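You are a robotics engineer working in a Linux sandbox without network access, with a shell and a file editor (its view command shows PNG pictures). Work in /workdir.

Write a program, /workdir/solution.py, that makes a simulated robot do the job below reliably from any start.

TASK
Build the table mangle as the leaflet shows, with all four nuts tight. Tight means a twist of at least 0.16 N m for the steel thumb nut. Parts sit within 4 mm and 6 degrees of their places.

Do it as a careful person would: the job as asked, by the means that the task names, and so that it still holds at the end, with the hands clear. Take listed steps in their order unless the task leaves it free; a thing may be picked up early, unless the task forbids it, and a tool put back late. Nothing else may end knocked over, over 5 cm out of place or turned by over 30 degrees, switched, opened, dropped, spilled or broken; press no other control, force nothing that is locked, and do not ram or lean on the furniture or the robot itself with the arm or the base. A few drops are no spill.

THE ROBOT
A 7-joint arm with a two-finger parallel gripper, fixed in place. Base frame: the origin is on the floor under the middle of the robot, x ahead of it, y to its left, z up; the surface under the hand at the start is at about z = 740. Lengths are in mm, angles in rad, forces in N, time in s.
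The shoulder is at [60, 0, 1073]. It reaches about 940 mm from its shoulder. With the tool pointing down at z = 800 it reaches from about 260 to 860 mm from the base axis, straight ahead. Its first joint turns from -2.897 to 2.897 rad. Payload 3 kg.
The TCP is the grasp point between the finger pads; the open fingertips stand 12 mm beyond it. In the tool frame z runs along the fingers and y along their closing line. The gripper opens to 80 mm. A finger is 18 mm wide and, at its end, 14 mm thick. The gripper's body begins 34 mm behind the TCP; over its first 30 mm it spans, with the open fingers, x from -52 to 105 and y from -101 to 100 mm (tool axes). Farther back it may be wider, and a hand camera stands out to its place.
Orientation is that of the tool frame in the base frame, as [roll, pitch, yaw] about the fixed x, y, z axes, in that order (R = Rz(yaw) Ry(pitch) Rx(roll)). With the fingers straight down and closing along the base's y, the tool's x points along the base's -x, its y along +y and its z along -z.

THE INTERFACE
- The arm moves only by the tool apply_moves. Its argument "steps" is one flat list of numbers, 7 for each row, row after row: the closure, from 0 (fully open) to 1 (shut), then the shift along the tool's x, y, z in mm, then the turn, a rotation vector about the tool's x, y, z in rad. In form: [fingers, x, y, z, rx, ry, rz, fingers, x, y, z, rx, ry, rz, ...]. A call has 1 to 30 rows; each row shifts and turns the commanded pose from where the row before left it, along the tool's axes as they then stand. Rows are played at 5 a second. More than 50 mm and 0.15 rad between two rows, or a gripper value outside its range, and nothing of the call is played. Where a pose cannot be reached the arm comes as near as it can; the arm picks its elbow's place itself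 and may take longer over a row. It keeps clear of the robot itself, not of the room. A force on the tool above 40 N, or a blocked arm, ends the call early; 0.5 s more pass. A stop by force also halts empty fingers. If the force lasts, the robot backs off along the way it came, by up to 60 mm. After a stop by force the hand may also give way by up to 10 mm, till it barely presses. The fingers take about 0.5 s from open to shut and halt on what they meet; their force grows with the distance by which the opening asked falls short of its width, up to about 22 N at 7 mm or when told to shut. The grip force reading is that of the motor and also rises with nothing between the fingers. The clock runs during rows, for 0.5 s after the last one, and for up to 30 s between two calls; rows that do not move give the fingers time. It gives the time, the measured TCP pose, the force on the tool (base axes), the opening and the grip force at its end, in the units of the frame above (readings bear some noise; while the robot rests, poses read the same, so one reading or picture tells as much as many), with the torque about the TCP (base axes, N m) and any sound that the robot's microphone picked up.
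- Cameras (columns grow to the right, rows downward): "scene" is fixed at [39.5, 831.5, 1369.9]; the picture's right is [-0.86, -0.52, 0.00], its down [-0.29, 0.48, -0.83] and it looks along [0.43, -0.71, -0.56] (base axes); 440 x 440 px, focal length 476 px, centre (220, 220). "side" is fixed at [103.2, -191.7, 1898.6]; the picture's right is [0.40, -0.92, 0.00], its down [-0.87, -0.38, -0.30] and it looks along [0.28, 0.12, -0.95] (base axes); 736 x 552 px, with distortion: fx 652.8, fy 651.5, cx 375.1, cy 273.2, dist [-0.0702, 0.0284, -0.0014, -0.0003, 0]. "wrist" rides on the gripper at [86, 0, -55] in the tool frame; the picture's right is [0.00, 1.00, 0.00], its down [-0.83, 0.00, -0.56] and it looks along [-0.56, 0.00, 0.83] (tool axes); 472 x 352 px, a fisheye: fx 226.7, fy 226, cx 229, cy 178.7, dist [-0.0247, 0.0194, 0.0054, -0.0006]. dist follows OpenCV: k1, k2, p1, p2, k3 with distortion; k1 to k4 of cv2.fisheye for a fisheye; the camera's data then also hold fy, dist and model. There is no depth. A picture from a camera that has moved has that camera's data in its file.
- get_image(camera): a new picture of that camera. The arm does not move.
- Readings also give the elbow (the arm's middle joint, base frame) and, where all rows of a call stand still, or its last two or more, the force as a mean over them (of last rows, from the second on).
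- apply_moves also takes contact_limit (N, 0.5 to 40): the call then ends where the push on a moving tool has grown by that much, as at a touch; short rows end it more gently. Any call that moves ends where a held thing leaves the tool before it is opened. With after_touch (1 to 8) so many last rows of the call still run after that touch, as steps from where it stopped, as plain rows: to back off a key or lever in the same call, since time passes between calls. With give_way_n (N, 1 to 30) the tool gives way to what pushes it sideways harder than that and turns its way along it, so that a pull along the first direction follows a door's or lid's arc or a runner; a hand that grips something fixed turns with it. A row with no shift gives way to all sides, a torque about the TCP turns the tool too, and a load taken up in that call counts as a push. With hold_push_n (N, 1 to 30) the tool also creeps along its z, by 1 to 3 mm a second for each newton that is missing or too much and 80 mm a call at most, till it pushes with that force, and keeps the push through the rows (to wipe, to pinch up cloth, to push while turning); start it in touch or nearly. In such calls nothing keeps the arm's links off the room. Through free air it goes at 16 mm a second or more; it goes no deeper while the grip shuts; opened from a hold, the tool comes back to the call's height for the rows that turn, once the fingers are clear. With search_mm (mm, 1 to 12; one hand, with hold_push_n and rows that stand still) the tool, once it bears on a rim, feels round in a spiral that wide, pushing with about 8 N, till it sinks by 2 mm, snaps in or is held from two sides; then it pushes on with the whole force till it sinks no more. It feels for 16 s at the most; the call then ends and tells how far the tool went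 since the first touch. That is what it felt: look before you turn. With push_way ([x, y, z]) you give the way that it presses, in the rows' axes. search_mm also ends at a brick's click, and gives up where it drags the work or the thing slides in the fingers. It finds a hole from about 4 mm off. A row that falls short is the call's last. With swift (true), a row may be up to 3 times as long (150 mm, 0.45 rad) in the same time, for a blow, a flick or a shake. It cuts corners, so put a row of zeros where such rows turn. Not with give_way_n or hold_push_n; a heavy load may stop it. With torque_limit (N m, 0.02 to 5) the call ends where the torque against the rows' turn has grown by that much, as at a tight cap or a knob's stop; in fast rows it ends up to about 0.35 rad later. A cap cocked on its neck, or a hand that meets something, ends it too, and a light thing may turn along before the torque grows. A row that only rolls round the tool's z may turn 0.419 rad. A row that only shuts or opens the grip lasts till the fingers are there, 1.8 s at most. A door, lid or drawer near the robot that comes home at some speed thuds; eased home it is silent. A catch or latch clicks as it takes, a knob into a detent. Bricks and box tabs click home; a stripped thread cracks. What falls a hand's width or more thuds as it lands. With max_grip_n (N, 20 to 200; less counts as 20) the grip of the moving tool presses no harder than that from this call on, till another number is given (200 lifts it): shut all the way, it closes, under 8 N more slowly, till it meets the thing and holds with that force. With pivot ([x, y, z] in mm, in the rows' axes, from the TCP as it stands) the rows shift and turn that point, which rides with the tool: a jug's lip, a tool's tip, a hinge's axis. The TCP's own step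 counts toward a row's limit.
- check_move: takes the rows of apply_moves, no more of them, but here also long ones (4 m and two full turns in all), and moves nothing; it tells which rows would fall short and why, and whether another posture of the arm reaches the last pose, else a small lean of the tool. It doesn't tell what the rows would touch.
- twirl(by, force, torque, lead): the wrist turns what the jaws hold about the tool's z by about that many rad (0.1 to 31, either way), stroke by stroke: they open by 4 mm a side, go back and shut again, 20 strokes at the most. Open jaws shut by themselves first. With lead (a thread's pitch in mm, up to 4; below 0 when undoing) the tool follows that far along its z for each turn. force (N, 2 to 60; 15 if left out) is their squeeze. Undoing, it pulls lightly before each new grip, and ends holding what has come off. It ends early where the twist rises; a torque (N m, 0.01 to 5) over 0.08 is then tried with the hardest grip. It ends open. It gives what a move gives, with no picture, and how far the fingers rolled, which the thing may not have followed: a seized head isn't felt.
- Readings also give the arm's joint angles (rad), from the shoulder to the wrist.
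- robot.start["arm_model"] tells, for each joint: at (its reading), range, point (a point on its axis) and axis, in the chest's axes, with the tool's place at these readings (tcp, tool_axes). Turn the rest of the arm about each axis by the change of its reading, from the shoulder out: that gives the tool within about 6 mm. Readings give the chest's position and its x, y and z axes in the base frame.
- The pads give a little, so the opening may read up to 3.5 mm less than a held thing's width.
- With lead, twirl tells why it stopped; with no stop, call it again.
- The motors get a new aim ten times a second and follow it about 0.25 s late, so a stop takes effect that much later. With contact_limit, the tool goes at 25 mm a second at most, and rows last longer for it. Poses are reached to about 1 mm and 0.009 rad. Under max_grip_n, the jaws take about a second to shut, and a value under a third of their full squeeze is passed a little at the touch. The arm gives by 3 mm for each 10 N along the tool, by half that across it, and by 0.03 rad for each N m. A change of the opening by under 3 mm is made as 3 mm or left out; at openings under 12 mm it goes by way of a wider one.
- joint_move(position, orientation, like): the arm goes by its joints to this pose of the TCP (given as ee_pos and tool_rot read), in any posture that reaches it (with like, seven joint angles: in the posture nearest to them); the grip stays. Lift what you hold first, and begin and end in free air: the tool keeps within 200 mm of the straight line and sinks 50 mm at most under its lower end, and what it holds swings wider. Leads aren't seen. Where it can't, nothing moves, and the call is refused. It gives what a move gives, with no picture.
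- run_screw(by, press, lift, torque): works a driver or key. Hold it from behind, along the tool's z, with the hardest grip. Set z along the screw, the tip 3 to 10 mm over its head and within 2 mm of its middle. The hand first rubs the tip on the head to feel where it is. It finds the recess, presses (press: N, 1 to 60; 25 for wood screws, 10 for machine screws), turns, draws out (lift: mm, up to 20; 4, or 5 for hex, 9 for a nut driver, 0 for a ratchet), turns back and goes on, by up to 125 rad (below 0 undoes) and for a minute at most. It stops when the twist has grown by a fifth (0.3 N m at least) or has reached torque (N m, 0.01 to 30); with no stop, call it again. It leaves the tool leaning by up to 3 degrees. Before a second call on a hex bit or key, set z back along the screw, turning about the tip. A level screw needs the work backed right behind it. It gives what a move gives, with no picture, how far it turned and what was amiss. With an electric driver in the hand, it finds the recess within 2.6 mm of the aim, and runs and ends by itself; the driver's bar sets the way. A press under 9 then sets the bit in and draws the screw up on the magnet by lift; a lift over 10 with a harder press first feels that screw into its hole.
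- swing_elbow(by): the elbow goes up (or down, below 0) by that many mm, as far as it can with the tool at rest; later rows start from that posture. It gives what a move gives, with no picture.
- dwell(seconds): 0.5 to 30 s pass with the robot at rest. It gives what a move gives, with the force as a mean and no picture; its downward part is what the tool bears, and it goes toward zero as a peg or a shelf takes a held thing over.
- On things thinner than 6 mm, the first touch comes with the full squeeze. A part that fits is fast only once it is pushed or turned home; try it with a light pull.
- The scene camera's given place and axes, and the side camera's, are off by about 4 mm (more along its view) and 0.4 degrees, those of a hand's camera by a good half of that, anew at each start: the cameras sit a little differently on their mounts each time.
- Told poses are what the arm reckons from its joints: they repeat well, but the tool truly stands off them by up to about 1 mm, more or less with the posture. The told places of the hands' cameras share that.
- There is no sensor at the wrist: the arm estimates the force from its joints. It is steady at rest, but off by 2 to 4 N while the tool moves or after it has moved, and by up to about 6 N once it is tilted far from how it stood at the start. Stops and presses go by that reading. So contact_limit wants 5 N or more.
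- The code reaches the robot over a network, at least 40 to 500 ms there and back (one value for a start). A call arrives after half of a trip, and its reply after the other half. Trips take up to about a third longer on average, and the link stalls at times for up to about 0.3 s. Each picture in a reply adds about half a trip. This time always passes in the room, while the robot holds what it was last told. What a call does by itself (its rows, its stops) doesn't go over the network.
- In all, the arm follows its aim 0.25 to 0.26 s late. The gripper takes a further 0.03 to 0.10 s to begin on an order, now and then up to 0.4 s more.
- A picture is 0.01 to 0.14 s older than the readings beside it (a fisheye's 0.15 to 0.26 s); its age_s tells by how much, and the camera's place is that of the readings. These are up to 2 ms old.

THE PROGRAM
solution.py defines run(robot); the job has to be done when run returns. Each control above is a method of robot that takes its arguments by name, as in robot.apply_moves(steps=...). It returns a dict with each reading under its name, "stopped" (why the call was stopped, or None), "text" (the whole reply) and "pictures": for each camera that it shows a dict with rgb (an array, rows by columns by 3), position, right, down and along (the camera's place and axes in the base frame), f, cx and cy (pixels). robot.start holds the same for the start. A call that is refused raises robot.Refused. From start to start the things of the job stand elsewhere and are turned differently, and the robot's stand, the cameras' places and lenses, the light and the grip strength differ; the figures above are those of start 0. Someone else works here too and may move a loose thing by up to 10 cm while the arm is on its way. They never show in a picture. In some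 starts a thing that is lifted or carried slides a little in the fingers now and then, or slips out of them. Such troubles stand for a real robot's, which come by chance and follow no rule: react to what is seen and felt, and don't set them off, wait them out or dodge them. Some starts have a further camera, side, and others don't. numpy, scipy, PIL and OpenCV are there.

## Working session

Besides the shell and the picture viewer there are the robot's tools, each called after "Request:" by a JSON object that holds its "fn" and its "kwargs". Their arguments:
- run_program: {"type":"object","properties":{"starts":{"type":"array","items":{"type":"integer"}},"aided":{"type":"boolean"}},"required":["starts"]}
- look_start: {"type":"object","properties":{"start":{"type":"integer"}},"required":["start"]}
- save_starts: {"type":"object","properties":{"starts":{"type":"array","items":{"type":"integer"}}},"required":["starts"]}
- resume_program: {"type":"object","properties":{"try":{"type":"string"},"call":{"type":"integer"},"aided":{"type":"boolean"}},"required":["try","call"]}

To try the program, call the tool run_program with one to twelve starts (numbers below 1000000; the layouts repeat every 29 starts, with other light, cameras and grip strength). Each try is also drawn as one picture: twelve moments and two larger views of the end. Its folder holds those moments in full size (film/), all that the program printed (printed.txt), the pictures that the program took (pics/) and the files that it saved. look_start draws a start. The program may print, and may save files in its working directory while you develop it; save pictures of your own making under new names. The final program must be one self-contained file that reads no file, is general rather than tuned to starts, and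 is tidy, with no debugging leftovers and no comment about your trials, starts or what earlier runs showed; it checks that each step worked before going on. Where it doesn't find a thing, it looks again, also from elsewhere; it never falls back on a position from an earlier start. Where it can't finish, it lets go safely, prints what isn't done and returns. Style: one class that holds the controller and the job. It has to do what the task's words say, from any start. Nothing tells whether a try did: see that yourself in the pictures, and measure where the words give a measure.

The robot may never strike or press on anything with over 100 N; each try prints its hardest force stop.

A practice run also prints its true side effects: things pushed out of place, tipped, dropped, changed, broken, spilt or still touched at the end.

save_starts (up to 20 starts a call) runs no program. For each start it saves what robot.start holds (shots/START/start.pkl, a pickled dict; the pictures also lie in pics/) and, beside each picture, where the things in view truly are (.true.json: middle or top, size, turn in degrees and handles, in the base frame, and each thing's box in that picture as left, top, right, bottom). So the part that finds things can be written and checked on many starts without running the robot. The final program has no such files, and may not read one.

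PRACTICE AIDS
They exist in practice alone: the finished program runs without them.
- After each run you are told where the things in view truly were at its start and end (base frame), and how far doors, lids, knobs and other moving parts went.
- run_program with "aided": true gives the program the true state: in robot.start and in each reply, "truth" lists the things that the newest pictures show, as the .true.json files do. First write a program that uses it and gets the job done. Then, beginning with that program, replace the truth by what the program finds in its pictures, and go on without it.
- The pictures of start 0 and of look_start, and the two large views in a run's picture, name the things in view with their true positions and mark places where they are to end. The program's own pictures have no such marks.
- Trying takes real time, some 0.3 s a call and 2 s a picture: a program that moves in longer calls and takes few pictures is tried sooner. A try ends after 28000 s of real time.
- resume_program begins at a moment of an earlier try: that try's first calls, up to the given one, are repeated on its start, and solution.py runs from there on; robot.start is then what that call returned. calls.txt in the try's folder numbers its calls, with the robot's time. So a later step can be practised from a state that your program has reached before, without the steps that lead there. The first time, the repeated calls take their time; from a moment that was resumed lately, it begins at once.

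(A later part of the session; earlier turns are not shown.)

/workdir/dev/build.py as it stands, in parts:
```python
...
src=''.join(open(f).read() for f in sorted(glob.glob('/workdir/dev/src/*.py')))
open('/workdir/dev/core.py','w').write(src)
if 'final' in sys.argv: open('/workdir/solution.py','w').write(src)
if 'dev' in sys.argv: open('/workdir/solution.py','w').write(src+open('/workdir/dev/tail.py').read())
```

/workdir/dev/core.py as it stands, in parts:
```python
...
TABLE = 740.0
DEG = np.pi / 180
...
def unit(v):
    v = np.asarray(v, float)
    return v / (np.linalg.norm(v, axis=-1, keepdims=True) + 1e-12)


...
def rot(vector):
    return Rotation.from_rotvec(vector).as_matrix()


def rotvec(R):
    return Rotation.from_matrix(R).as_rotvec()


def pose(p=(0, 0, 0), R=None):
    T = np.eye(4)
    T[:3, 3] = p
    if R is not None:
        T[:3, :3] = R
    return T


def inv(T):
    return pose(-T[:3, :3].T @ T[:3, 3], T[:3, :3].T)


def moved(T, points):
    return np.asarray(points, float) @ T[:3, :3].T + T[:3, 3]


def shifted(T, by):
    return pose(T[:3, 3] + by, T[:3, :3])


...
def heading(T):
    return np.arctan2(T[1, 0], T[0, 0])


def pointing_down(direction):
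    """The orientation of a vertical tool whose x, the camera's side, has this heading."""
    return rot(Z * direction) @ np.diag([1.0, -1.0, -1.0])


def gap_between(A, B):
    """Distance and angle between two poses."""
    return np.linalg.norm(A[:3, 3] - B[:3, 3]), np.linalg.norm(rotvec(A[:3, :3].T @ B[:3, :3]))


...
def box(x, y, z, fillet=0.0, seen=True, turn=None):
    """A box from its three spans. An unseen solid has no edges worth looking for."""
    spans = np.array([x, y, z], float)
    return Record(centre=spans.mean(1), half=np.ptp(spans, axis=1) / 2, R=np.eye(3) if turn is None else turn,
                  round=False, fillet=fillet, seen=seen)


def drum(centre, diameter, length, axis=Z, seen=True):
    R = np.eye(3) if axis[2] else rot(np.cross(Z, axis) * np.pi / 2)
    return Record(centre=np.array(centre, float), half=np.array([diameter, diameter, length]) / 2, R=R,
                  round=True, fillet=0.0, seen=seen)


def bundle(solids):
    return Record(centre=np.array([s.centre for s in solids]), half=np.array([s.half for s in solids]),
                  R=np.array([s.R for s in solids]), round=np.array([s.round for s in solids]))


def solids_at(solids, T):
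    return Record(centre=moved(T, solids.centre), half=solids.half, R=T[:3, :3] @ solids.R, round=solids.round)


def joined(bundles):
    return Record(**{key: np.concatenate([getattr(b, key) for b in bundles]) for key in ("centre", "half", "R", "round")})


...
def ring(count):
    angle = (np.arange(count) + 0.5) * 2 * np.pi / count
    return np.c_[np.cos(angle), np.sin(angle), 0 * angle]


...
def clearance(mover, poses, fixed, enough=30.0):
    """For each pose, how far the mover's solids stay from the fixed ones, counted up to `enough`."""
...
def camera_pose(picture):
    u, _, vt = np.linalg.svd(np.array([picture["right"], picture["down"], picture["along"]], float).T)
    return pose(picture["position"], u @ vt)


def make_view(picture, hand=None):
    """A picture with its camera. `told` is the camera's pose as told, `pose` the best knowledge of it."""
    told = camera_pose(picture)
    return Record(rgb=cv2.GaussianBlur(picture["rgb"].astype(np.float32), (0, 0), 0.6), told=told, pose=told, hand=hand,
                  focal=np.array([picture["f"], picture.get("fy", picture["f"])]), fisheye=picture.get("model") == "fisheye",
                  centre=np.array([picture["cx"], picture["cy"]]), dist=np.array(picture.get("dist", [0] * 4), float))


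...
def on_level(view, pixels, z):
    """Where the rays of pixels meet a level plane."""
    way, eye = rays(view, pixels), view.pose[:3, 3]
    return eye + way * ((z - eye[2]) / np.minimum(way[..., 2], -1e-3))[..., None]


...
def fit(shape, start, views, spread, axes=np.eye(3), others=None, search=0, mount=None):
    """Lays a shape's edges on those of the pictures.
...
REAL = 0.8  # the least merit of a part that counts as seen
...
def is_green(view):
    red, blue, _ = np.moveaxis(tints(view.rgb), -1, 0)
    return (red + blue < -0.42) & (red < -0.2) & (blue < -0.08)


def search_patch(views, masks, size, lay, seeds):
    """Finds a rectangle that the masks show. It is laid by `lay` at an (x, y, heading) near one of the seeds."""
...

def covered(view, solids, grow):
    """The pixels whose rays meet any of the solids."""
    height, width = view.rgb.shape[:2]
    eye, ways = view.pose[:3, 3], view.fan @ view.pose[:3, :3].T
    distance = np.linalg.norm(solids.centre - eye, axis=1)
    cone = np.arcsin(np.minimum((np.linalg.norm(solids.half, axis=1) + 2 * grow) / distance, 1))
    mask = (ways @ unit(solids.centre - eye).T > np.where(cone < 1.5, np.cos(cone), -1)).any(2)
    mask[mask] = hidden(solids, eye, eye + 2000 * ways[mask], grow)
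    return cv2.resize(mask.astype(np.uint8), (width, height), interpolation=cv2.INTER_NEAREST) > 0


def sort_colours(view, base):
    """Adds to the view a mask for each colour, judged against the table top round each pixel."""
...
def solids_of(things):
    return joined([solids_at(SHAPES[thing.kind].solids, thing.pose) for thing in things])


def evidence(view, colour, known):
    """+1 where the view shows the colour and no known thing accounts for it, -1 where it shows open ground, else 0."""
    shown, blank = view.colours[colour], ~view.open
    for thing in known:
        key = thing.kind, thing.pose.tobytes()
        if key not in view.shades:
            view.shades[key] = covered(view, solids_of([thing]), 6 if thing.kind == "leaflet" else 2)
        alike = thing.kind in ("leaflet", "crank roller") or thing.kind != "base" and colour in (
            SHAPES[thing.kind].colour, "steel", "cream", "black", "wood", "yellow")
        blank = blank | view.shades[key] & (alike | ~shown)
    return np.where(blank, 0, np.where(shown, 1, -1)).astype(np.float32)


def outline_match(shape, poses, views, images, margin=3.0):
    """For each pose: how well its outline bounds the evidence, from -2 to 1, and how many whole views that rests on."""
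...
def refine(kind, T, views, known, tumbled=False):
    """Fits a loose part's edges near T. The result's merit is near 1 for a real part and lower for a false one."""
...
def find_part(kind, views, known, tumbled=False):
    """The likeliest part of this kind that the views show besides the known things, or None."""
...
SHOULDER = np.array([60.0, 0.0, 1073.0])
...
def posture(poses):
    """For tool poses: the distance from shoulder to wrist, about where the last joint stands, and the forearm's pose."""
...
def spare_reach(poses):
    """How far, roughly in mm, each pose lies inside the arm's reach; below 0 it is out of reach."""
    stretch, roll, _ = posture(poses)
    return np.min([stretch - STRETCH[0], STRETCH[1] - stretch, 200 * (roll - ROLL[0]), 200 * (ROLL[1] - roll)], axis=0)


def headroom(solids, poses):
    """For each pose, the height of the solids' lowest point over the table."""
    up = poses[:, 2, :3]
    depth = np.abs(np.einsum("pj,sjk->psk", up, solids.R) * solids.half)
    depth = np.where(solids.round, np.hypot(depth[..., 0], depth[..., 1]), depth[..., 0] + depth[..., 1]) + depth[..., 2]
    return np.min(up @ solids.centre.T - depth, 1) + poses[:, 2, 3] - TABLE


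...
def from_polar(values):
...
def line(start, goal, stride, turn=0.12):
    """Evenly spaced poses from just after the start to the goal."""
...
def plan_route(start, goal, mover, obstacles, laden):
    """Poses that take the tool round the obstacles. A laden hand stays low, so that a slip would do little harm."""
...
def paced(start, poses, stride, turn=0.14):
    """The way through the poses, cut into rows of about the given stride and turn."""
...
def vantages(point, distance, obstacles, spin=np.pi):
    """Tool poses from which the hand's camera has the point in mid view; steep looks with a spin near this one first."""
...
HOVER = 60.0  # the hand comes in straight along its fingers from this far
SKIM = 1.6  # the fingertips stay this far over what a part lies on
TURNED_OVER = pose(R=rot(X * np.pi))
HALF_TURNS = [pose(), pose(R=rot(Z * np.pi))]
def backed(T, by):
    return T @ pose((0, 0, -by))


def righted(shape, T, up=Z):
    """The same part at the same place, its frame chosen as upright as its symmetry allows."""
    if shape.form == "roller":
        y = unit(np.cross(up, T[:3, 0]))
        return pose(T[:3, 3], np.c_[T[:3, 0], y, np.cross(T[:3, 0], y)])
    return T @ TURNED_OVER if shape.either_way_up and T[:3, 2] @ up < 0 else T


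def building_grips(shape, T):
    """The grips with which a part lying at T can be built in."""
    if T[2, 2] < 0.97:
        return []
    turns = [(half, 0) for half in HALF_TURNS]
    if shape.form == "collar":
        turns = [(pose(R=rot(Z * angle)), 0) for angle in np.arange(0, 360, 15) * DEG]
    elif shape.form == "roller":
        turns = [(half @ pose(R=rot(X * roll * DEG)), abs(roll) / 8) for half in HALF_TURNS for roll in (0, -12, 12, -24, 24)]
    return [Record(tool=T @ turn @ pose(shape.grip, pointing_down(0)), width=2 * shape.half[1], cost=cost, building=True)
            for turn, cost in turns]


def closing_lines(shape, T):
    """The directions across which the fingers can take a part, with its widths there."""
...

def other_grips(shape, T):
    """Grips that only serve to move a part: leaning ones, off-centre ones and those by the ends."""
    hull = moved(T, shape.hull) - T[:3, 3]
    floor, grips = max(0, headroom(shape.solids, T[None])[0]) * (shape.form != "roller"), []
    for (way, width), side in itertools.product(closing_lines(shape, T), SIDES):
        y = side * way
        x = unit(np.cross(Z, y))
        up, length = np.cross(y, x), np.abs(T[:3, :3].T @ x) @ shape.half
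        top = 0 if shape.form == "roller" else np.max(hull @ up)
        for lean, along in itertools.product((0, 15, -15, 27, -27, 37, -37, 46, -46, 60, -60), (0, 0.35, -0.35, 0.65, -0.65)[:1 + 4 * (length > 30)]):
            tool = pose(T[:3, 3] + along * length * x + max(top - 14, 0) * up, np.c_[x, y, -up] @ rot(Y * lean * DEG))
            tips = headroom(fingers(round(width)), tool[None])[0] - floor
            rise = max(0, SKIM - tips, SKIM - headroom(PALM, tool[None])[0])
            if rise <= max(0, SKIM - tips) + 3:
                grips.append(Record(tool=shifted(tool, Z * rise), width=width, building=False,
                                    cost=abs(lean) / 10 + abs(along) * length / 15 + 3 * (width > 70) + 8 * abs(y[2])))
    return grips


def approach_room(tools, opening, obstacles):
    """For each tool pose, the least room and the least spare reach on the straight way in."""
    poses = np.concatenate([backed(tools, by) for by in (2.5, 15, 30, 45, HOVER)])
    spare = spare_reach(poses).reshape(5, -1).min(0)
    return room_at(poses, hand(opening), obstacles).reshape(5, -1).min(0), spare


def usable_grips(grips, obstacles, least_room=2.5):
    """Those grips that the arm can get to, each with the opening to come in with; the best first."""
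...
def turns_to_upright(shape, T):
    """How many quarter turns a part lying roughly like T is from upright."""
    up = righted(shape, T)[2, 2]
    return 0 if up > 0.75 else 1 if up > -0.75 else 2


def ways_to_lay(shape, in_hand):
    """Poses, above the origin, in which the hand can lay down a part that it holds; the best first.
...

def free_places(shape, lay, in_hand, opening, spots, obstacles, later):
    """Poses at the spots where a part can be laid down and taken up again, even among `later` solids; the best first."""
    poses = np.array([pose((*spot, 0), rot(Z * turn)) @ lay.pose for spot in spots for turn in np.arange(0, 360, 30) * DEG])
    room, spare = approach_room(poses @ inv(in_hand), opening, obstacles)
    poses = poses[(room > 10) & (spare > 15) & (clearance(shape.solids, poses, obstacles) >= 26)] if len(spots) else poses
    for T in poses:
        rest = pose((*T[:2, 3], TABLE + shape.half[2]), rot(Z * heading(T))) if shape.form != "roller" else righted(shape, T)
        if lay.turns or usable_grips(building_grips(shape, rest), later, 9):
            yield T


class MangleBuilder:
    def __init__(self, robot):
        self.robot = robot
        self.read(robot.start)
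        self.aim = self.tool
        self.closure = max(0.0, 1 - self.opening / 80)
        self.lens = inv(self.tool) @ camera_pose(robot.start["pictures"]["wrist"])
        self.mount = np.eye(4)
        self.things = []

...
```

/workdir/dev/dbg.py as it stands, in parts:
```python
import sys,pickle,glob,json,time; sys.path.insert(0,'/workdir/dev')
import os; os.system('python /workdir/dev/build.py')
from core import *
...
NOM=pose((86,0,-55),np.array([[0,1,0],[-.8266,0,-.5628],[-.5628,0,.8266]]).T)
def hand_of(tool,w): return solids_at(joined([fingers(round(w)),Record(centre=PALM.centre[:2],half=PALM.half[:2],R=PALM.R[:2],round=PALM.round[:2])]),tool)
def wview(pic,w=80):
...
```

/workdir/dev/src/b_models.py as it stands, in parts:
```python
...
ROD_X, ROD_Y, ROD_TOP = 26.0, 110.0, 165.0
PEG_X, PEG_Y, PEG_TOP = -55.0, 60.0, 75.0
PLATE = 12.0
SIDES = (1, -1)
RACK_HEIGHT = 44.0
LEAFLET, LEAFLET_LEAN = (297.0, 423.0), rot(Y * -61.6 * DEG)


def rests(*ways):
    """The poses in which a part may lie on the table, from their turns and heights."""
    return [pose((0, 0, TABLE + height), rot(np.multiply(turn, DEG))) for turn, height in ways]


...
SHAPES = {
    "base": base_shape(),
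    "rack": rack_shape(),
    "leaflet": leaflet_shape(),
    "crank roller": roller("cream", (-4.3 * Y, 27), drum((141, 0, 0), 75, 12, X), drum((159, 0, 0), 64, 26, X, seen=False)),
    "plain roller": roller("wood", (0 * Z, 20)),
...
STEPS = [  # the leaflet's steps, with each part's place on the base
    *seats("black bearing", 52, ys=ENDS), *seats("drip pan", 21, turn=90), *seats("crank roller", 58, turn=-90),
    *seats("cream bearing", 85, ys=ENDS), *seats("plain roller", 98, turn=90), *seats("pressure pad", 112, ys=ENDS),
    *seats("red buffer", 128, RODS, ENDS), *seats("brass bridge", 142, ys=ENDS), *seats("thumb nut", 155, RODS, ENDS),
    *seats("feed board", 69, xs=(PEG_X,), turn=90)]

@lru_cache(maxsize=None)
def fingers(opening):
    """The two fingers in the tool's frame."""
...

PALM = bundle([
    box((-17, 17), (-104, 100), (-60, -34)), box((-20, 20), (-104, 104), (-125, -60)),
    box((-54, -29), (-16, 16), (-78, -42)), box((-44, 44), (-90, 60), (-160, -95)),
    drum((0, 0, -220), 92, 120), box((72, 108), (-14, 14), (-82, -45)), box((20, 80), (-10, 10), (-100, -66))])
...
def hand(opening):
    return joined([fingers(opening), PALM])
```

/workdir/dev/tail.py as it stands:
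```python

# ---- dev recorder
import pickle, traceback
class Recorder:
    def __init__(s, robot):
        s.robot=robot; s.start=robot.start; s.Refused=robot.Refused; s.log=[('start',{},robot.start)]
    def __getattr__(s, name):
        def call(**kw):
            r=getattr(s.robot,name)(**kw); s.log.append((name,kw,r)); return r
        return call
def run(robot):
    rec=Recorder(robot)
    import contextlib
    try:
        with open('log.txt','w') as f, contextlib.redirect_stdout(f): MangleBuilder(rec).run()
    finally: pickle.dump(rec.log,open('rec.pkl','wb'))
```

```bash
cd /workdir; python - <<'E'
p='dev/src/b_models.py'; s=open(p).read()
a=s.index('PALM = bundle'); b=s.index('@lru_cache(maxsize=None)\ndef hand')
s=s[:a]+'''PALM = bundle([box((-17, 17), (-104, 100), (-60, -34)), box((-20, 20), (-104, 104), (-125, -60))])
WRIST = bundle([box((-54, -29), (-16, 16), (-78, -42)), box((-44, 44), (-90, 60), (-160, -95)), drum((0, 0, -220), 92, 120),
                box((72, 108), (-14, 14), (-82, -45)), box((20, 80), (-10, 10), (-100, -66))])


'''+s[b:]
s=s.replace('return joined([fingers(opening), PALM])','return joined([fingers(opening), PALM, WRIST])')
open(p,'w').write(s)
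p='dev/src/f_grips.py'; s=open(p).read()
a=s.index('def other_grips'); b=s.index('def approach_room')
s=s[:a]+'''def other_grips(shape, T):
    """Grips that only serve to move a part: leaning ones, off-centre ones, shallow ones and those by the ends."""
    hull = moved(T, shape.hull) - T[:3, 3]
    floor, grips = max(0, headroom(shape.solids, T[None])[0]) * (shape.form != "roller"), []
    for (way, width), side in itertools.product(closing_lines(shape, T), SIDES):
        y = side * way
        x = unit(np.cross(Z, y))
        up, length = np.cross(y, x), np.abs(T[:3, :3].T @ x) @ shape.half
        top = 0 if shape.form == "roller" else np.max(hull @ up)
        for lean, along in itertools.product(LEANS, (0, 0.35, -0.35, 0.65, -0.65) if length > 30 else (0,)):
            tool = pose(T[:3, 3] + along * length * x + max(top - 14, 0) * up, np.c_[x, y, -up] @ rot(Y * lean * DEG))
            tips = headroom(fingers(round(width)), tool[None])[0]
            rises = [max(0, floor + SKIM - tips, SKIM - headroom(hand(80), tool[None])[0])]
            highest = T[2, 3] - TABLE + top * up[2] - 7 - tips
            if shape.form == "bar" and (abs(along) > 0.5 or width > 70) and highest > rises[0] + 4:
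                rises.append(highest)
            cost = abs(lean) / 10 + abs(along) * length / 15 + 3 * (width > 70) + 8 * abs(y[2])
            grips += [Record(tool=shifted(tool, Z * rise), width=width, cost=cost + rise / 5)
                      for rise in rises if rise <= max(highest, 0) + 1e-6]
    return grips


'''+s[b:]
s=s.replace(', cost=cost, building=True)',', cost=cost)')
s=s.replace('TURNED_OVER =','LEANS = (0, 15, -15, 27, -27, 37, -37, 46, -46, 60, -60)\nTURNED_OVER =')
a=s.index('def free_places')
s=s[:a]+'''def free_places(shape, lay, in_hand, opening, spots, obstacles, later):
    """Poses at the spots where the hand can lay a part down and, even among `later` solids, take it up again."""
    for spot in spots:
        poses = np.array([pose((*spot, 0), rot(Z * turn)) @ lay.pose for turn in np.arange(0, 360, 30) * DEG])
        poses = poses[clearance(shape.solids, poses, obstacles) >= 28]
        if len(poses):
            room, spare = approach_room(poses @ inv(in_hand), opening, obstacles)
            for i in np.argsort(np.abs(posture(poses @ inv(in_hand))[1] + 0.4)):
                rest = pose((*spot, 0), rot(Z * heading(poses[i]))) @ shape.rests[0]
                if room[i] > 10 and spare[i] > 15 and usable_grips(building_grips(shape, rest), later, 9):
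                    yield poses[i]


def seat_for(shape, seat, in_hand):
    """The part's pose on its seat, turned by its symmetry to suit the hand that holds it."""
    choices = [seat @ half for half in HALF_TURNS[:1 if shape is SHAPES["crank roller"] else 2]]
    if shape.form == "collar":
        choices = [seat @ half @ pose(R=rot(Z * heading(inv(in_hand))).T) for half in HALF_TURNS]
    return min(choices, key=lambda T: abs(posture(T @ inv(in_hand))[1][0] + 0.4))
'''
open(p,'w').write(s)
p='dev/src/d_detect.py'; s=open(p).read()
s=s.replace('''def covered(''','''def find_base(views):
    """Roughly where the green base stands, its pegs toward the robot, or None."""
    masks, draws = [is_green(view) for view in views], np.random.default_rng(0)
    points = np.concatenate([on_level(view, np.argwhere(mask)[:, ::-1], TABLE + PLATE) for view, mask in zip(views, masks)])
    points = points[np.abs(np.linalg.norm((points - SHOULDER)[:, :2], axis=1) - 550) < 350]
    if len(points) < 100:
        return None
    seeds = np.c_[draws.choice(points, 2000)[:, :2], draws.uniform(0, np.pi, 2000)]
    T, merit = search_patch(views, masks, (124, 300), pose((0, 0, TABLE + PLATE)), seeds)
    T = T @ HALF_TURNS[int(T[:3, 0] @ (T[:3, 3] - SHOULDER) < 0)]
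    return T @ pose((14, 0, 0)) if merit > 0.4 else None


def find_leaflet(views, base):
    """The pose of the leaflet, which stands behind the base, or None."""
    draws = np.random.default_rng(0)
    points = moved(base, draws.uniform((80, -400, 0), (400, 400, 0), (1500, 3)))
    seeds = np.c_[points[:, :2], heading(base) + draws.uniform(-0.6, 0.6, 1500)]
    lay = pose((0, 0, TABLE), LEAFLET_LEAN) @ pose((LEAFLET[0] / 2, 0, 0))
    T, _ = search_patch(views, [view.colours["paper"] for view in views], LEAFLET, lay, seeds)
    result = fit(SHAPES["leaflet"], T, views, (10, 10, 0, 0, 0, 0.03), search=12)
    return result if result.score > 0.4 else None


def covered(''')
s=s.replace('''    shown, blank = view.colours[colour], ~view.open''','''    shown, blank = view.colours[colour], ~view.open''')
open(p,'w').write(s)
E
cat > dev/src/g_job.py <<'E'


# ---------------------------------------------------------------- the job

class Setback(Exception):
    """Something went wrong that a fresh look and another try may mend."""


class MangleBuilder:
    def __init__(self, robot):
        self.robot = robot
        self.read(robot.start)
        self.aim = self.tool
        self.closure = max(0.0, 1 - self.opening / 80)
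        self.lens = inv(self.tool) @ camera_pose(robot.start["pictures"]["wrist"])
        self.mount = np.eye(4)
        self.base = None
        self.fixed = []  # fixtures, and parts that are built in
        self.loose = []
        self.held = None  # its pose is in the tool's frame
        self.lost = []  # places where something went missing
        self.spots = []
        self.left = list(STEPS)

    # ------------------------------------------------------------ moving

    def read(self, reply):
        self.reply = reply
        self.tool = pose(reply["ee_pos"], Rotation.from_euler("xyz", reply["tool_rot"]).as_matrix())
        self.opening = reply["gripper_width"]

    def rows(self, poses):
        steps = [inv(last) @ T for last, T in zip([self.aim] + poses, poses)]
        return [float(value) for step in steps for value in (self.closure, *step[:3, 3], *rotvec(step[:3, :3]))]

    def play(self, poses, **options):
        """Moves through the poses. Returns False where a touch ends the move; any other stop is a setback."""
        for i in range(0, len(poses), 30):
            start, chunk = self.aim, poses[i:i + 30]
            self.read(self.robot.apply_moves(steps=self.rows(chunk), **options))
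            stop = self.reply["stopped"] or ("out of reach" if any(key.startswith("out of reach") for key in self.reply) else None)
            log('play', len(chunk), options, stop, self.tool[:3, 3], (self.tool[:3,3]-chunk[-1][:3,3]), self.opening, self.reply['wrist_force'], [l for l in self.reply['text'].split('\n') if 'heard' in l])
            self.aim = chunk[-1]
            if stop and "row's line" in stop:
                self.aim = min(line(start, chunk[-1], 0.1), key=lambda T: gap_between(T, self.tool)[0])
                return False
            if stop:
                self.aim = self.tool
                if "left the tool" in stop:
                    self.lose_hold()
                raise Setback(stop)
        return True

    def slide(self, by, pace, limit=None):
        """Shifts the tool by a vector, `pace` mm a row. With a limit it returns False at a touch of that force."""
        poses = line(self.aim, shifted(self.aim, by), pace)
        return self.play(poses + poses[-1:], **({"contact_limit": limit} if limit else {}))

    def settle(self, goal):
        """Takes the tool to a pose close by and trims off what it misses that pose by."""
        for _ in range(4):
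            distance, angle = gap_between(self.tool, goal)
            if distance < 0.3 and angle < 0.003:
                break
            poses = line(self.aim, goal @ inv(self.tool) @ self.aim, 5, 0.04)
            self.play(poses + poses[-1:])

    def open_to(self, opening):
        closure = float(np.clip(1 - opening / 80, 0, 1))
        if abs(closure - self.closure) > 0.01:
            self.closure = closure
            self.play([self.aim] * 3)

    def obstacles(self, but=None):
        return solids_of([thing for thing in self.fixed + self.loose if thing is not but])

    def mover(self):
        solids = [hand(round(self.opening))]
        return joined(solids + [solids_of([self.held])] if self.held else solids)

    def travel(self, goal):
        """Goes to a pose round all known things. Returns False, short of it, where there is no way."""
        route = plan_route(self.aim, goal, self.mover(), self.obstacles(), self.held is not None)
        if route is None:
            log('no route')
            return False
        poses = paced(self.aim, route, 28 if self.held else 42) + [goal]
        for i in range(0, len(poses), 30):
            if "would fall short" in self.robot.check_move(steps=self.rows(poses[i:i + 30])):
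                log('would fall short')
                return False
            self.play(poses[i:i + 30])
        return True

    def withdraw(self, way=None):
        """Backs the hand out, along its fingers, till it has room."""
        way = -self.aim[:3, 2] if way is None else way
        backs = np.arange(10, 150, 5.0)
        poses = np.array([shifted(self.aim, way * by) for by in backs])
        room = np.where(spare_reach(poses) > 0, clearance(self.mover(), poses, self.obstacles()), -99)
        self.slide(way * backs[np.argmax(np.minimum(room, 16))], 8)

    # ------------------------------------------------------------ seeing

    def look(self):
        picture = self.robot.get_image(camera="wrist")["pictures"]["wrist"]
        tool = camera_pose(picture) @ inv(self.lens)
        view = make_view(picture, solids_at(joined([fingers(round(self.opening)), PALM]), tool))
        view.tool, view.pose = tool, view.told @ self.mount
        return view if self.base is None else sort_colours(view, self.base)

    def look_at(self, point, distance, spin=np.pi):
        """A list of one view of the point, or an empty one where the hand cannot get to see it."""
        self.open_to(80)
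        for T in vantages(point, distance, self.obstacles(), spin)[:5]:
            if self.travel(T):
                return [self.look()]
        return []

    def over_base(self, x, y, z, direction, lean=(0, 0)):
        return self.base @ pose((x, y, z), rot(np.multiply((*lean, 0), DEG)) @ pointing_down(direction * DEG))

    def locate_base(self):
        """Finds the base, and from views all round it how the hand's camera sits on its mount."""
        views = [make_view(picture) for name, picture in self.robot.start["pictures"].items() if name in ("scene", "wrist")]
        self.fixed = [Record(kind="base", pose=pose((2000, 0, 0)))]
        for bearing in (None, 0, 0.7, -0.7, 1.4, -1.4):
            if bearing is not None and self.travel(from_polar((bearing, 480, 1075, np.pi, 0, 0))[0]):
                views.append(self.look())
            self.base = find_base(views)
            if self.base is not None and self.calibrate():
                return
        raise Setback("the base was not found")

    def calibrate(self):
        self.fixed = [Record(kind="base", pose=self.base)]
        if not self.travel(self.over_base(-20, 0, 300, 180)):
            return False
        first = self.look()
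        self.base = find_base([first])
        result = self.base is not None and fit(SHAPES["base"], self.base, [first], (8, 8, 0, 0, 0, 0.03), search=10)
        log('base', result)
        if not result or result.score < 0.35:
            return False
        self.base = self.fixed[0].pose = result.pose
        views = []
        for direction, lean in ((180, (0, 18)), (180, (0, -15)), (180, (18, 0)), (180, (-18, 0)), (110, (0, 0)), (180, (0, 0)),
                                (230, (0, 0)), (280, (0, 0)), (330, (0, 0))):
            T = self.over_base(-10, 0, 205, direction, lean)
            if spare_reach(T)[0] > 10 and self.travel(T):
                views.append(self.look())
        result = fit(SHAPES["base"], self.base, views, (3, 3, 0.5, 0, 0, 0.01), search=6, mount=self.mount)
        log('calibrated', len(views), result.score, result.pose[:3, 3], heading(result.pose) / DEG, result.mount[:3, 3], rotvec(result.mount[:3, :3]) / DEG)
        if result.score < 0.45:
            return False
        self.base, self.mount = result.pose, result.mount
        self.fixed = [Record(kind="base", pose=self.base)]
        first.pose = first.told @ self.mount
        leaflet = find_leaflet([sort_colours(view, self.base) for view in [first] + views], self.base)
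        log('leaflet', leaflet and (leaflet.score, (inv(self.base) @ leaflet.pose)[:3, 3]))
        if leaflet:
            self.fixed.append(Record(kind="leaflet", pose=leaflet.pose))
        return True

    def missing(self, kind):
        return sum(seat.kind == kind for seat in self.left) - sum(thing.kind == kind for thing in self.loose + [self.held] if thing)

    def take_stock(self, views, tumbled=False):
        """Forgets loose parts that the views show to be gone, and adds those that they show anew."""
        for thing in list(self.loose):
            shape, others = SHAPES[thing.kind], [other for other in self.fixed + self.loose if other is not thing]
            near = [view for view in views if np.linalg.norm(view.pose[:3, 3] - thing.pose[:3, 3]) < 380]
            match, sighted = outline_match(shape, thing.pose[None], near, [evidence(view, shape.colour, others) for view in near])
            if sighted[0] > 0.5 and match[0] < -0.3:
                log('gone', thing.kind, match, sighted)
                self.forget(thing)
        for kind in SHAPES:
            while self.missing(kind) > 0:
                found = [find_part(kind, views, self.fixed + self.loose, aslant) for aslant in (False, True)[:1 + tumbled]]
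                best = max(filter(None, found), key=lambda result: result.merit - 0.1 * result.tumbled, default=None)
                if best is None:
                    break
                log('found', kind, '%.2f' % best.merit, best.tumbled, best.pose[:3, 3], best.pose[2, :3])
                self.add_loose(kind, best.pose, best.tumbled)

    def add_loose(self, kind, T, tumbled=False):
        self.loose.append(Record(kind=kind, pose=righted(SHAPES[kind], T), tumbled=tumbled, tried=[], checked=False))
        if kind == "crank roller" and not tumbled and abs(T[2, 3] - TABLE - RACK_HEIGHT) < 4:
            self.fixed = [thing for thing in self.fixed if thing.kind != "rack"] + [Record(kind="rack", pose=self.loose[-1].pose)]

    def forget(self, thing):
        self.loose = [other for other in self.loose if other is not thing]
        self.lost.append(thing.pose[:3, 3])

    def survey(self, spin, distance):
        """Looks the table over, and notes where there is table to lay things on."""
        views = []
        for x, y in ((-150, 160), (-150, 460), (90, 460), (90, 160), (90, -160), (90, -460), (-150, -460), (-150, -160)):
            views += self.look_at(moved(self.base, (x, y, 0)), distance, spin)
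        self.take_stock(views)
        points = np.concatenate([moved(thing.pose, SHAPES[thing.kind].hull)[:, :2] for thing in self.fixed[:1] + self.loose])
        outline = cv2.convexHull(points.astype(np.float32))
        grid = moved(self.base, list(itertools.product(range(-210, 240, 30), range(-540, 570, 30), [0])))[:, :2]
        self.spots += [(spot, cv2.pointPolygonTest(outline, tuple(spot), True)) for spot in grid]

    def search(self, kind):
        """Looks for missing parts of this kind: where things went missing, then all over the table."""
        while self.lost and self.missing(kind):
            point, views = self.lost.pop() * (1, 1, 0) + TABLE * Z, []
            for spin in (180, 270, 90, 360):
                views += self.look_at(point, 260, spin * DEG)
                if len(views) > 1 and self.missing(kind):
                    self.take_stock(views, tumbled=True)
                if not self.missing(kind):
                    break
        for spin, distance in ((180, 300), (300, 270), (90, 270)):
            if not any(thing.kind == kind for thing in self.loose):
                self.survey(spin * DEG, distance)

    # ------------------------------------------------------------ taking and laying down

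    def grips(self, thing, choices):
        """The usable ones of a loose part's grips, less those that have failed."""
        grips = usable_grips(choices(SHAPES[thing.kind], thing.pose), self.obstacles(thing))
        return [grip for grip in grips if all(np.dot(gap_between(grip.tool, T), (1, 40)) > 4 for T in thing.tried)]

    def take(self, thing, grip):
        """Comes in over a loose part, looks at it again, grips it and lifts it."""
        shape = SHAPES[thing.kind]
        log('TAKE', thing.kind, (inv(self.base) @ thing.pose)[:3, 3], 'w', grip.width, grip.opening, 'lean %.0f' % np.degrees(np.arccos(min(1, -grip.tool[2, 2]))), 'cost %.1f' % grip.cost)
        thing.tried.append(grip.tool)
        self.open_to(grip.opening)
        if not self.travel(backed(grip.tool, HOVER)):
            raise Setback(f"no way to the {thing.kind}")
        view = self.look()
        self.take_stock([view])
        others = [other for other in self.fixed + self.loose if other is not thing]
        result = refine(thing.kind, thing.pose, [view], others, thing.tumbled)
        log('hover', '%.2f %.2f' % (result.merit, result.score), result.pose[:3, 3] - thing.pose[:3, 3])
        if result.merit < REAL - 0.1 or all(other is not thing for other in self.loose):
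            self.forget(thing)
            raise Setback(f"the {thing.kind} is not where it was")
        tool = result.pose @ inv(thing.pose) @ grip.tool
        thing.pose = result.pose
        room, spare = approach_room(tool[None], grip.opening, solids_of(others))
        if room[0] < 1 or spare[0] < 0:
            raise Setback(f"no room round the {thing.kind}")
        self.play(line(self.aim, backed(tool, 38), 8, 0.05))
        self.settle(backed(tool, 38))
        if not self.slide(tool[:3, 2] * 33, 3, 12):
            raise Setback(f"the fingers met something at the {thing.kind}")
        self.settle(backed(tool, 5))
        self.slide(tool[:3, 2] * 5, 1.5, 10)
        self.open_to(0)
        if not -0.3 * grip.width < self.opening - grip.width < 2:
            self.open_to(grip.opening)
            raise Setback(f"the grip missed the {thing.kind}")
        in_hand = inv(self.tool) @ thing.pose
        in_hand[:3, 3] -= Y * (in_hand[1, 3] - (inv(tool) @ thing.pose)[1, 3])
        self.loose = [other for other in self.loose if other is not thing]
        self.held = Record(kind=thing.kind, pose=in_hand, width=self.opening, opening=grip.opening)
        self.slide(-tool[:3, 2] * 30, 8)
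        self.check_hold()

    def lose_hold(self):
        if self.held:
            self.held = None
            self.lost.append(self.tool[:3, 3])

    def check_hold(self):
        if self.held is None or abs(self.opening - self.held.width) > 4:
            self.lose_hold()
            raise Setback("the part slipped out")

    def measure_hold(self, view):
        """Finds from a view how the held part sits in the fingers."""
        self.check_hold()
        shape = SHAPES[self.held.kind]
        turn = 0.03 if shape.half[0] > 50 else 0.06
        fits = [fit(shape, view.tool @ self.held.pose, [view], np.array((1, 0.3, 1, 0.003, turn / 2, 0.003)) * scale ** np.array((1, 0, 1, 0, 1, 0)),
                    view.tool[:3, :3], search=search) for scale, search in ((0.7, 0), (4, 16))]
        best = fits[int(fits[1].score > fits[0].score + 0.05)]
        for f in fits: log('  hold %.2f n%d' % (f.score, f.count), (inv(view.tool) @ f.pose)[:3, 3] - self.held.pose[:3, 3], rotvec((inv(view.tool) @ f.pose)[:3, :3] @ self.held.pose[:3, :3].T) / DEG)
        if best.score < 0.25:
            raise Setback(f"the {self.held.kind} sits badly in the fingers")
        self.held.pose = inv(view.tool) @ best.pose

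    def solids_before(self, kind):
        """All that will stand on the table when the last part of this kind is due."""
        last = max(i for i, seat in enumerate(STEPS) if seat.kind == kind)
        return solids_of(self.fixed + [Record(kind=seat.kind, pose=self.base @ seat.pose) for seat in STEPS[:last]])

    def places(self, kind, in_hand, opening, near, most_turns, but=None):
        """Poses in which a held part can be laid down on a free stretch of table, the nearest first."""
        shape, obstacles = SHAPES[kind], self.obstacles(but)
        spots = sorted((spot for spot, inset in self.spots if inset > shape.half[0]), key=lambda spot: np.linalg.norm(spot - near[:2]))
        for lay in ways_to_lay(shape, in_hand)[:2]:
            if lay.turns <= most_turns:
                yield from free_places(shape, lay, in_hand, opening, spots, obstacles, joined([obstacles, self.solids_before(kind)]))

    def lay_aside(self):
        """Lays the held part down where it is easy to take up again."""
        kind, shape = self.held.kind, SHAPES[self.held.kind]
        for T in itertools.islice(self.places(kind, self.held.pose, self.held.opening, self.tool[:3, 3], 2), 0, 12, 2):
            tool = T @ inv(self.held.pose)
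            if self.travel(shifted(tool, Z * 25)):
                break
        else:
            raise Setback(f"no place to lay the {kind}")
        log('LAY', kind, (inv(self.base) @ T)[:3, 3], T[2, :3])
        self.settle(shifted(tool, Z * 12))
        self.slide(-Z * 12, 1.5, 10)
        self.check_hold()
        self.let_go()
        if abs(T[2, 2]) > 0.995:
            self.add_loose(kind, pose((*T[:2, 3], 0), rot(Z * heading(T))) @ shape.rests[-(shape.form == "roller")])
        else:
            self.lost.append(T[:3, 3])
        self.slide(-tool[:3, 2] * HOVER, 8)

    def let_go(self, gap=None):
        opening = self.held.opening if gap is None else 2 * SHAPES[self.held.kind].half[1] + 2 * gap
        self.held = None
        self.open_to(opening)

    def move_aside(self, thing):
        """Moves a loose part to a better place, or turns it nearer upright. Returns False if no grip serves."""
        shape = SHAPES[thing.kind]
        turns = max(0, turns_to_upright(shape, thing.pose) - 1)
        options = [(grip, ways_to_lay(shape, inv(grip.tool) @ thing.pose)) for grip in self.grips(thing, other_grips)]
        options = sorted(((grip.cost + lays[0].cost, grip) for grip, lays in options if lays and lays[0].turns <= turns), key=lambda o: o[0])
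        for _, grip in options[:4]:
            if next(self.places(thing.kind, inv(grip.tool) @ thing.pose, grip.opening, thing.pose[:3, 3], turns, thing), None) is not None:
                self.take(thing, grip)
                self.lay_aside()
                return True
        return False

    def clear_the_way(self):
        """Moves loose parts away from the base if the growing mangle would shut them in."""
        for thing in [thing for thing in self.loose if not thing.checked]:
            shape, later = SHAPES[thing.kind], self.solids_before(thing.kind)
            thing.checked = (bool(usable_grips(building_grips(shape, thing.pose), later, 5))
                             or any(grip.cost < 7 for grip in usable_grips(other_grips(shape, thing.pose), later, 5)))
            if not thing.checked and any(other is thing for other in self.loose):
                log('CLEAR', thing.kind)
                self.move_aside(thing)

    def fetch(self, kind):
        """Takes up a part of this kind with a grip that is fit for building."""
        for _ in range(5):
            if self.missing(kind):
                self.search(kind)
            things = [thing for thing in self.loose if thing.kind == kind]
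            if not things:
                raise Setback(f"no {kind} was found")
            options = [(thing, grip) for thing in things for grip in self.grips(thing, building_grips)[:1]]
            if options:
                return self.take(*min(options, key=lambda option: option[1].cost))
            neighbours = sorted(self.loose, key=lambda other: (other.kind != kind, gap_between(other.pose, things[0].pose)[0]))
            if not any(self.move_aside(thing) for thing in neighbours[:len(things) + 2]):
                break
        for thing in things:
            self.forget(thing)
        raise Setback(f"the {kind} cannot be taken up")

    # ------------------------------------------------------------ building

    def aim_at(self, seat, height):
        """Brings the held part this high over its seat and looks. Returns the tool's pose for the part on its seat."""
        shape = SHAPES[self.held.kind]
        self.held.pose = righted(shape, self.held.pose, -Z)
        place = inv(self.base) @ seat_for(shape, self.base @ seat.pose, self.held.pose)
        goal = shifted(self.base @ place @ inv(self.held.pose), Z * height)
        if gap_between(self.aim, goal)[0] > 15 and not self.travel(goal):
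            raise Setback(f"no way to the base with the {seat.kind}")
        view = self.look()
        self.measure_hold(view)
        others = solids_of(self.fixed[1:] + [Record(kind=seat.kind, pose=view.tool @ self.held.pose)]) 
        result = fit(SHAPES["base"], self.base, [view], (0.7, 0.7, 0.3, 0, 0, 0.002), others=others)
        log('  base %.2f n%d' % (result.score, result.count), (result.pose @ place)[:3, 3] - (self.base @ place)[:3, 3])
        return (result.pose if result.score > 0.4 else self.base) @ place @ inv(self.held.pose)

    def let_go_height(self, goal, highest):
        """How far over the goal the hand has to stop for its opened fingers to touch nothing."""
        heights = np.arange(0, highest, 1.0)
        opening = round(2 * SHAPES[self.held.kind].half[1] + 7)
        room = clearance(hand(opening), [shifted(goal, Z * height) for height in heights], solids_of(self.fixed))
        return heights[room < 0.8].max(initial=-1) + 1

    def thread(self, seat):
        """Brings the held part down over the tips of its rods. Returns the tool's goal and how far it has yet to go."""
        entry = ROD_TOP - seat.pose[2, 3] + SHAPES[seat.kind].half[2]
        for offset in np.r_[[0 * Z], [0 * Z], 1.2 * ring(4)]:
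            goal = shifted(self.aim_at(seat, entry + 14), offset)
            self.settle(shifted(goal, Z * (entry + 3)))
            if self.slide(-Z * 9, 1, 8):
                return goal
            self.slide(Z * (goal[2, 3] + entry + 14 - self.tool[2, 3]), 4)
        raise Setback(f"the {seat.kind} does not go on its rods")

    def put_on_rods(self, seat):
        goal = self.thread(seat)
        height = self.let_go_height(goal, self.tool[2, 3] - goal[2, 3])
        log('  let go at', height)
        for offset in np.r_[[0 * Z], 0.8 * ring(4)]:
            if self.slide(-Z * (self.tool[2, 3] - goal[2, 3] - height), 2, 12) or self.tool[2, 3] - goal[2, 3] < height + 2:
                break
            self.settle(shifted(goal, Z * (self.tool[2, 3] - goal[2, 3] + 2) + offset))
        self.let_go(3.5)

    def lay_in(self, seat):
        """Lowers the pan or a roller between the rods."""
        height = ROD_TOP + 14 - seat.pose[2, 3] + SHAPES[seat.kind].half[2]
        for lower in (26, 0):
            goal = self.aim_at(seat, height)
            self.settle(shifted(goal, Z * height))
            if not self.slide(-Z * (height - lower), 3 if lower else 1.5, 10) and self.tool[2, 3] - goal[2, 3] > 2.5:
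                raise Setback(f"the {seat.kind} met something above its seat")
            height = lower
        self.let_go(3.5)

    def screw_on(self, seat):
        goal = self.thread(seat)
        self.slide(-Z * 6, 0.7, 6)
        self.held = None
        self.tighten()
        log('  nut height', self.tool[2, 3] - goal[2, 3])

    def tighten(self):
        """Turns the nut between the fingers down till it is tight."""
        for _ in range(4):
            self.read(self.robot.twirl(by=25, force=15, torque=NUT_TORQUE, lead=NUT_PITCH))
            log('twirl', self.reply['text'].replace('\n', ' | '))
            self.aim, self.closure = self.tool, 1 - self.opening / 80
            if "torque asked for" in (self.reply["stopped"] or ""):
                return
        raise Setback("the nut does not come tight")

    def hook_on(self, seat):
        """Hooks the board on its pegs aslant, as the roller leaves no room for a finger behind it."""
        shape = SHAPES[seat.kind]
        goal = self.aim_at(seat, 125)
        pivot = self.base @ pose((PEG_X, 0, PEG_TOP))
        level = inv(pivot) @ shifted(goal, Z * (PEG_TOP - seat.pose[2, 3] + shape.half[2]))

        def aslant(angle, sunk, back=0):
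            return backed(pivot @ pose((0, 0, -sunk), rot(-Y * angle * DEG)) @ level, back)

        if not self.travel(aslant(24, 0, 50)):
            raise Setback("no way to the pegs")
        before = self.held.pose
        self.measure_hold(self.look())
        level = level @ before @ inv(self.held.pose)
        self.settle(aslant(24, 0, 20))
        self.slide(self.aim[:3, 2] * 12, 2, 10)
        self.settle(aslant(24, 0, 8))
        bias = self.aim @ inv(aslant(24, 0, 8))
        way = [bias @ aslant(*step) for step in ((24, -2), (24, 0), (23, 1.5), (22, 3), (20, 4), (18, 5))]
        self.play(paced(self.aim, way, 1, 0.02), contact_limit=12)
        self.let_go(2)
        self.slide(-self.aim[:3, 2] * 50, 4)

    def inspect(self, seat):
        """Looks at a seat from the front. Returns the pose of the part on it or above it, or None."""
        shape, place = SHAPES[seat.kind], self.base @ seat.pose
        self.open_to(80)
        if not self.travel(self.over_base(min(seat.pose[0, 3], 0) - 55, 0.4 * seat.pose[1, 3], 235, 180)):
            raise Setback("no way to look at the mangle")
        view = self.look()
        others = solids_of([thing for thing in self.fixed if thing is not self.placed])
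        free = shape.form in ("pan", "roller")
        spread = (1 + free, 1 + 2 * free, 3, 0.03 * (shape.half[0] > 50), 0.03 + 0.1 * (shape.form == "board"), 0.015 * free)
        rises = np.arange(0, max(ROD_TOP - seat.pose[2, 3] + shape.half[2], 10), 8)
        fits = [fit(shape, shifted(place, Z * rise), [view], spread, self.base[:3, :3], others) for rise in rises]
        for f in fits: log('  seat %.2f n%d' % (f.score, f.count), (inv(self.base) @ f.pose)[:3, 3] - seat.pose[:3, 3], '%.1f' % (gap_between(f.pose, place)[1] / DEG))
        return fits[0].pose

    def build(self, seat):
        self.fetch(seat.kind)
        form = SHAPES[seat.kind].form
        if seat.kind == "thumb nut":
            self.screw_on(seat)
        elif form in ("bar", "collar"):
            self.put_on_rods(seat)
        elif form == "board":
            self.hook_on(seat)
        else:
            self.lay_in(seat)
        self.placed = Record(kind=seat.kind, pose=self.base @ seat.pose)
        self.fixed.append(self.placed)
        self.left.pop(0)
        self.withdraw()
        self.inspect(seat)

    def recover(self):
        if self.held:
            self.withdraw(Z)
            self.lay_aside()
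        else:
            self.withdraw()

    def run(self):
        self.locate_base()
        self.survey(np.pi, 320)
        setbacks, shaken = 0, False
        while self.left and setbacks < 8:
            try:
                if shaken:
                    self.recover()
                shaken = False
                log('STEP', len(STEPS) - len(self.left), self.left[0].kind, 'clock', self.reply['clock'])
                self.clear_the_way()
                self.build(self.left[0])
                setbacks = 0
            except Setback as setback:
                print("Setback:", setback)
                setbacks, shaken = setbacks + 1, True
        print("left", [seat.kind for seat in self.left])


def run(robot):
    MangleBuilder(robot).run()
E
python - <<'E'
p='/workdir/dev/src/b_models.py'; s=open(p).read()
s=s.replace('RACK_HEIGHT = 44.0\n','RACK_HEIGHT = 44.0\nNUT_PITCH, NUT_TORQUE = 1.25, 0.3\n'); open(p,'w').write(s)
open('/workdir/dev/tail.py','w').write('''

# ---- dev recorder
import pickle, traceback, time
np.set_printoptions(suppress=True, precision=1, linewidth=200)
CALLS=[0]
def log(*a): print('[%d]'%CALLS[0],*a,flush=True)
class Recorder:
    def __init__(s, robot):
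        s.robot=robot; s.start=robot.start; s.Refused=robot.Refused; s.log=[('start',{},robot.start)]; s.job=None
    def __getattr__(s, name):
        def call(**kw):
            r=getattr(s.robot,name)(**kw); CALLS[0]+=1
            if name=='get_image' and s.job is not None:
                j=s.job; r['state']=pickle.dumps({k:getattr(j,k) for k in ('mount','lens','base','fixed','loose','held','opening')})
            s.log.append((name,kw,r)); return r
        return call
def run(robot):
    rec=Recorder(robot); t0=time.time()
    import contextlib
    try:
        with open('log.txt','w') as f, contextlib.redirect_stdout(f):
            rec.job=MangleBuilder(rec)
            try: rec.job.run()
            except Exception: traceback.print_exc(file=f)
    finally: pickle.dump(rec.log,open('rec.pkl','wb'))
    L=open('log.txt').read().split('\\n')
    print('calls',CALLS[0],'real %.0f cpu %.0f'%(time.time()-t0,time.process_time()),*[l[:110] for l in L if l and l[0] not in '[ '],sep=' | ')
''')
s=open('/workdir/dev/build.py').read()
s=s.replace("open('/workdir/dev/core.py','w').write(src)","open('/workdir/dev/core.py','w').write(src+'\\ndef log(*a): pass\\n')")
s=s.replace("if 'final' in sys.argv: open('/workdir/solution.py','w').write(src)","""if 'final' in sys.argv:
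    import re
    open('/workdir/solution.py','w').write(''.join(l for l in src.splitlines(True) if not re.search(r'(^|[ :])log\\(',l)))""")
open('/workdir/dev/build.py','w').write(s)
s=open('/workdir/dev/dbg.py').read()
s=s.replace("Record(centre=PALM.centre[:2],half=PALM.half[:2],R=PALM.R[:2],round=PALM.round[:2])","PALM"); open('/workdir/dev/dbg.py','w').write(s)
E
python dev/t11.py | grep NONE; python dev/build.py dev; python -c "import solution"
```

```text
(no output)
```

Request:
{"fn": "run_program", "kwargs": {"starts": [27]}}

```text
start 27: the program ran to its end; ended at 1492 s after 1008 calls; force stops 2, the hardest at 40 N; side effects: none; picture: runs/017_start27/film.png
truly, at the start (base frame, mm): black bearing middle [669.0, 27.0, 752.0], turned 106.0 degrees; black bearing middle [650.0, 97.0, 752.0], turned 90.0 degrees; cream bearing middle [619.0, 235.0, 760.0], turned 22.0 degrees; cream bearing middle [538.0, 293.0, 760.0], turned 173.0 degrees; pressure pad middle [464.0, 542.0, 747.0], turned -136.0 degrees; pressure pad middle [655.0, 441.0, 747.0], turned 41.0 degrees; brass bridge middle [427.0, 271.0, 745.0], turned 4.0 degrees; brass bridge middle [459.0, 370.0, 745.0], turned -8.0 degrees; red buffer middle [515.0, 422.0, 749.0], turned 126.0 degrees; red buffer middle [362.0, 223.0, 749.0], turned 114.0 degrees; red buffer middle [359.0, 331.0, 749.0], turned -67.0 degrees; red buffer middle [307.0, 181.0, 749.0], turned 82.0 degrees; crank roller middle [556.0, -276.0, 784.0], turned -90.0 degrees; plain roller middle [534.0, -386.0, 784.0], turned -90.0 degrees; drip pan middle [412.0, 108.0, 749.0], turned -87.0 degrees; feed board middle [375.0, -87.0, 747.0], turned -3.0 degrees
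truly, at the end (base frame, mm): black bearing middle [544.0, 110.0, 792.0], turned 90.0 degrees; black bearing middle [543.0, -110.0, 792.0], turned -90.0 degrees; cream bearing middle [619.0, 235.0, 760.0], turned 22.0 degrees; cream bearing middle [538.0, 293.0, 760.0], turned 173.0 degrees; pressure pad middle [464.0, 542.0, 747.0], turned -136.0 degrees; pressure pad middle [655.0, 441.0, 747.0], turned 41.0 degrees; brass bridge middle [427.0, 271.0, 745.0], turned 4.0 degrees; brass bridge middle [459.0, 370.0, 745.0], turned -8.0 degrees; red buffer middle [515.0, 422.0, 749.0], turned 126.0 degrees; red buffer middle [364.0, 240.0, 749.0], turned 84.0 degrees; red buffer middle [359.0, 331.0, 749.0], turned -67.0 degrees; red buffer middle [333.0, 179.0, 749.0], turned 128.0 degrees; crank roller middle [556.0, -276.0, 784.0], turned -90.0 degrees; plain roller middle [534.0, -386.0, 784.0], turned -90.0 degrees; drip pan middle [412.0, 108.0, 749.0], turned -87.0 degrees; feed board middle [375.0, -87.0, 747.0], turned -3.0 degrees
calls | 1008 | real 1233 cpu 139 | Setback: stopped in row 1: the force on the tool passed its limit at 40 N (the readings are from after the sto | Setback: stopped in row 1: the force on the tool passed its limit at 40 N (the readings are from after the sto | Setback: the drip pan cannot be taken up | Setback: the drip pan cannot be taken up | Setback: the drip pan cannot be taken up | Setback: the drip pan cannot be taken up | Setback: the drip pan cannot be taken up | Setback: the drip pan cannot be taken up | left ['drip pan', 'crank roller', 'cream bearing', 'cream bearing', 'plain roller', 'pressure pad', 'pressure
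```

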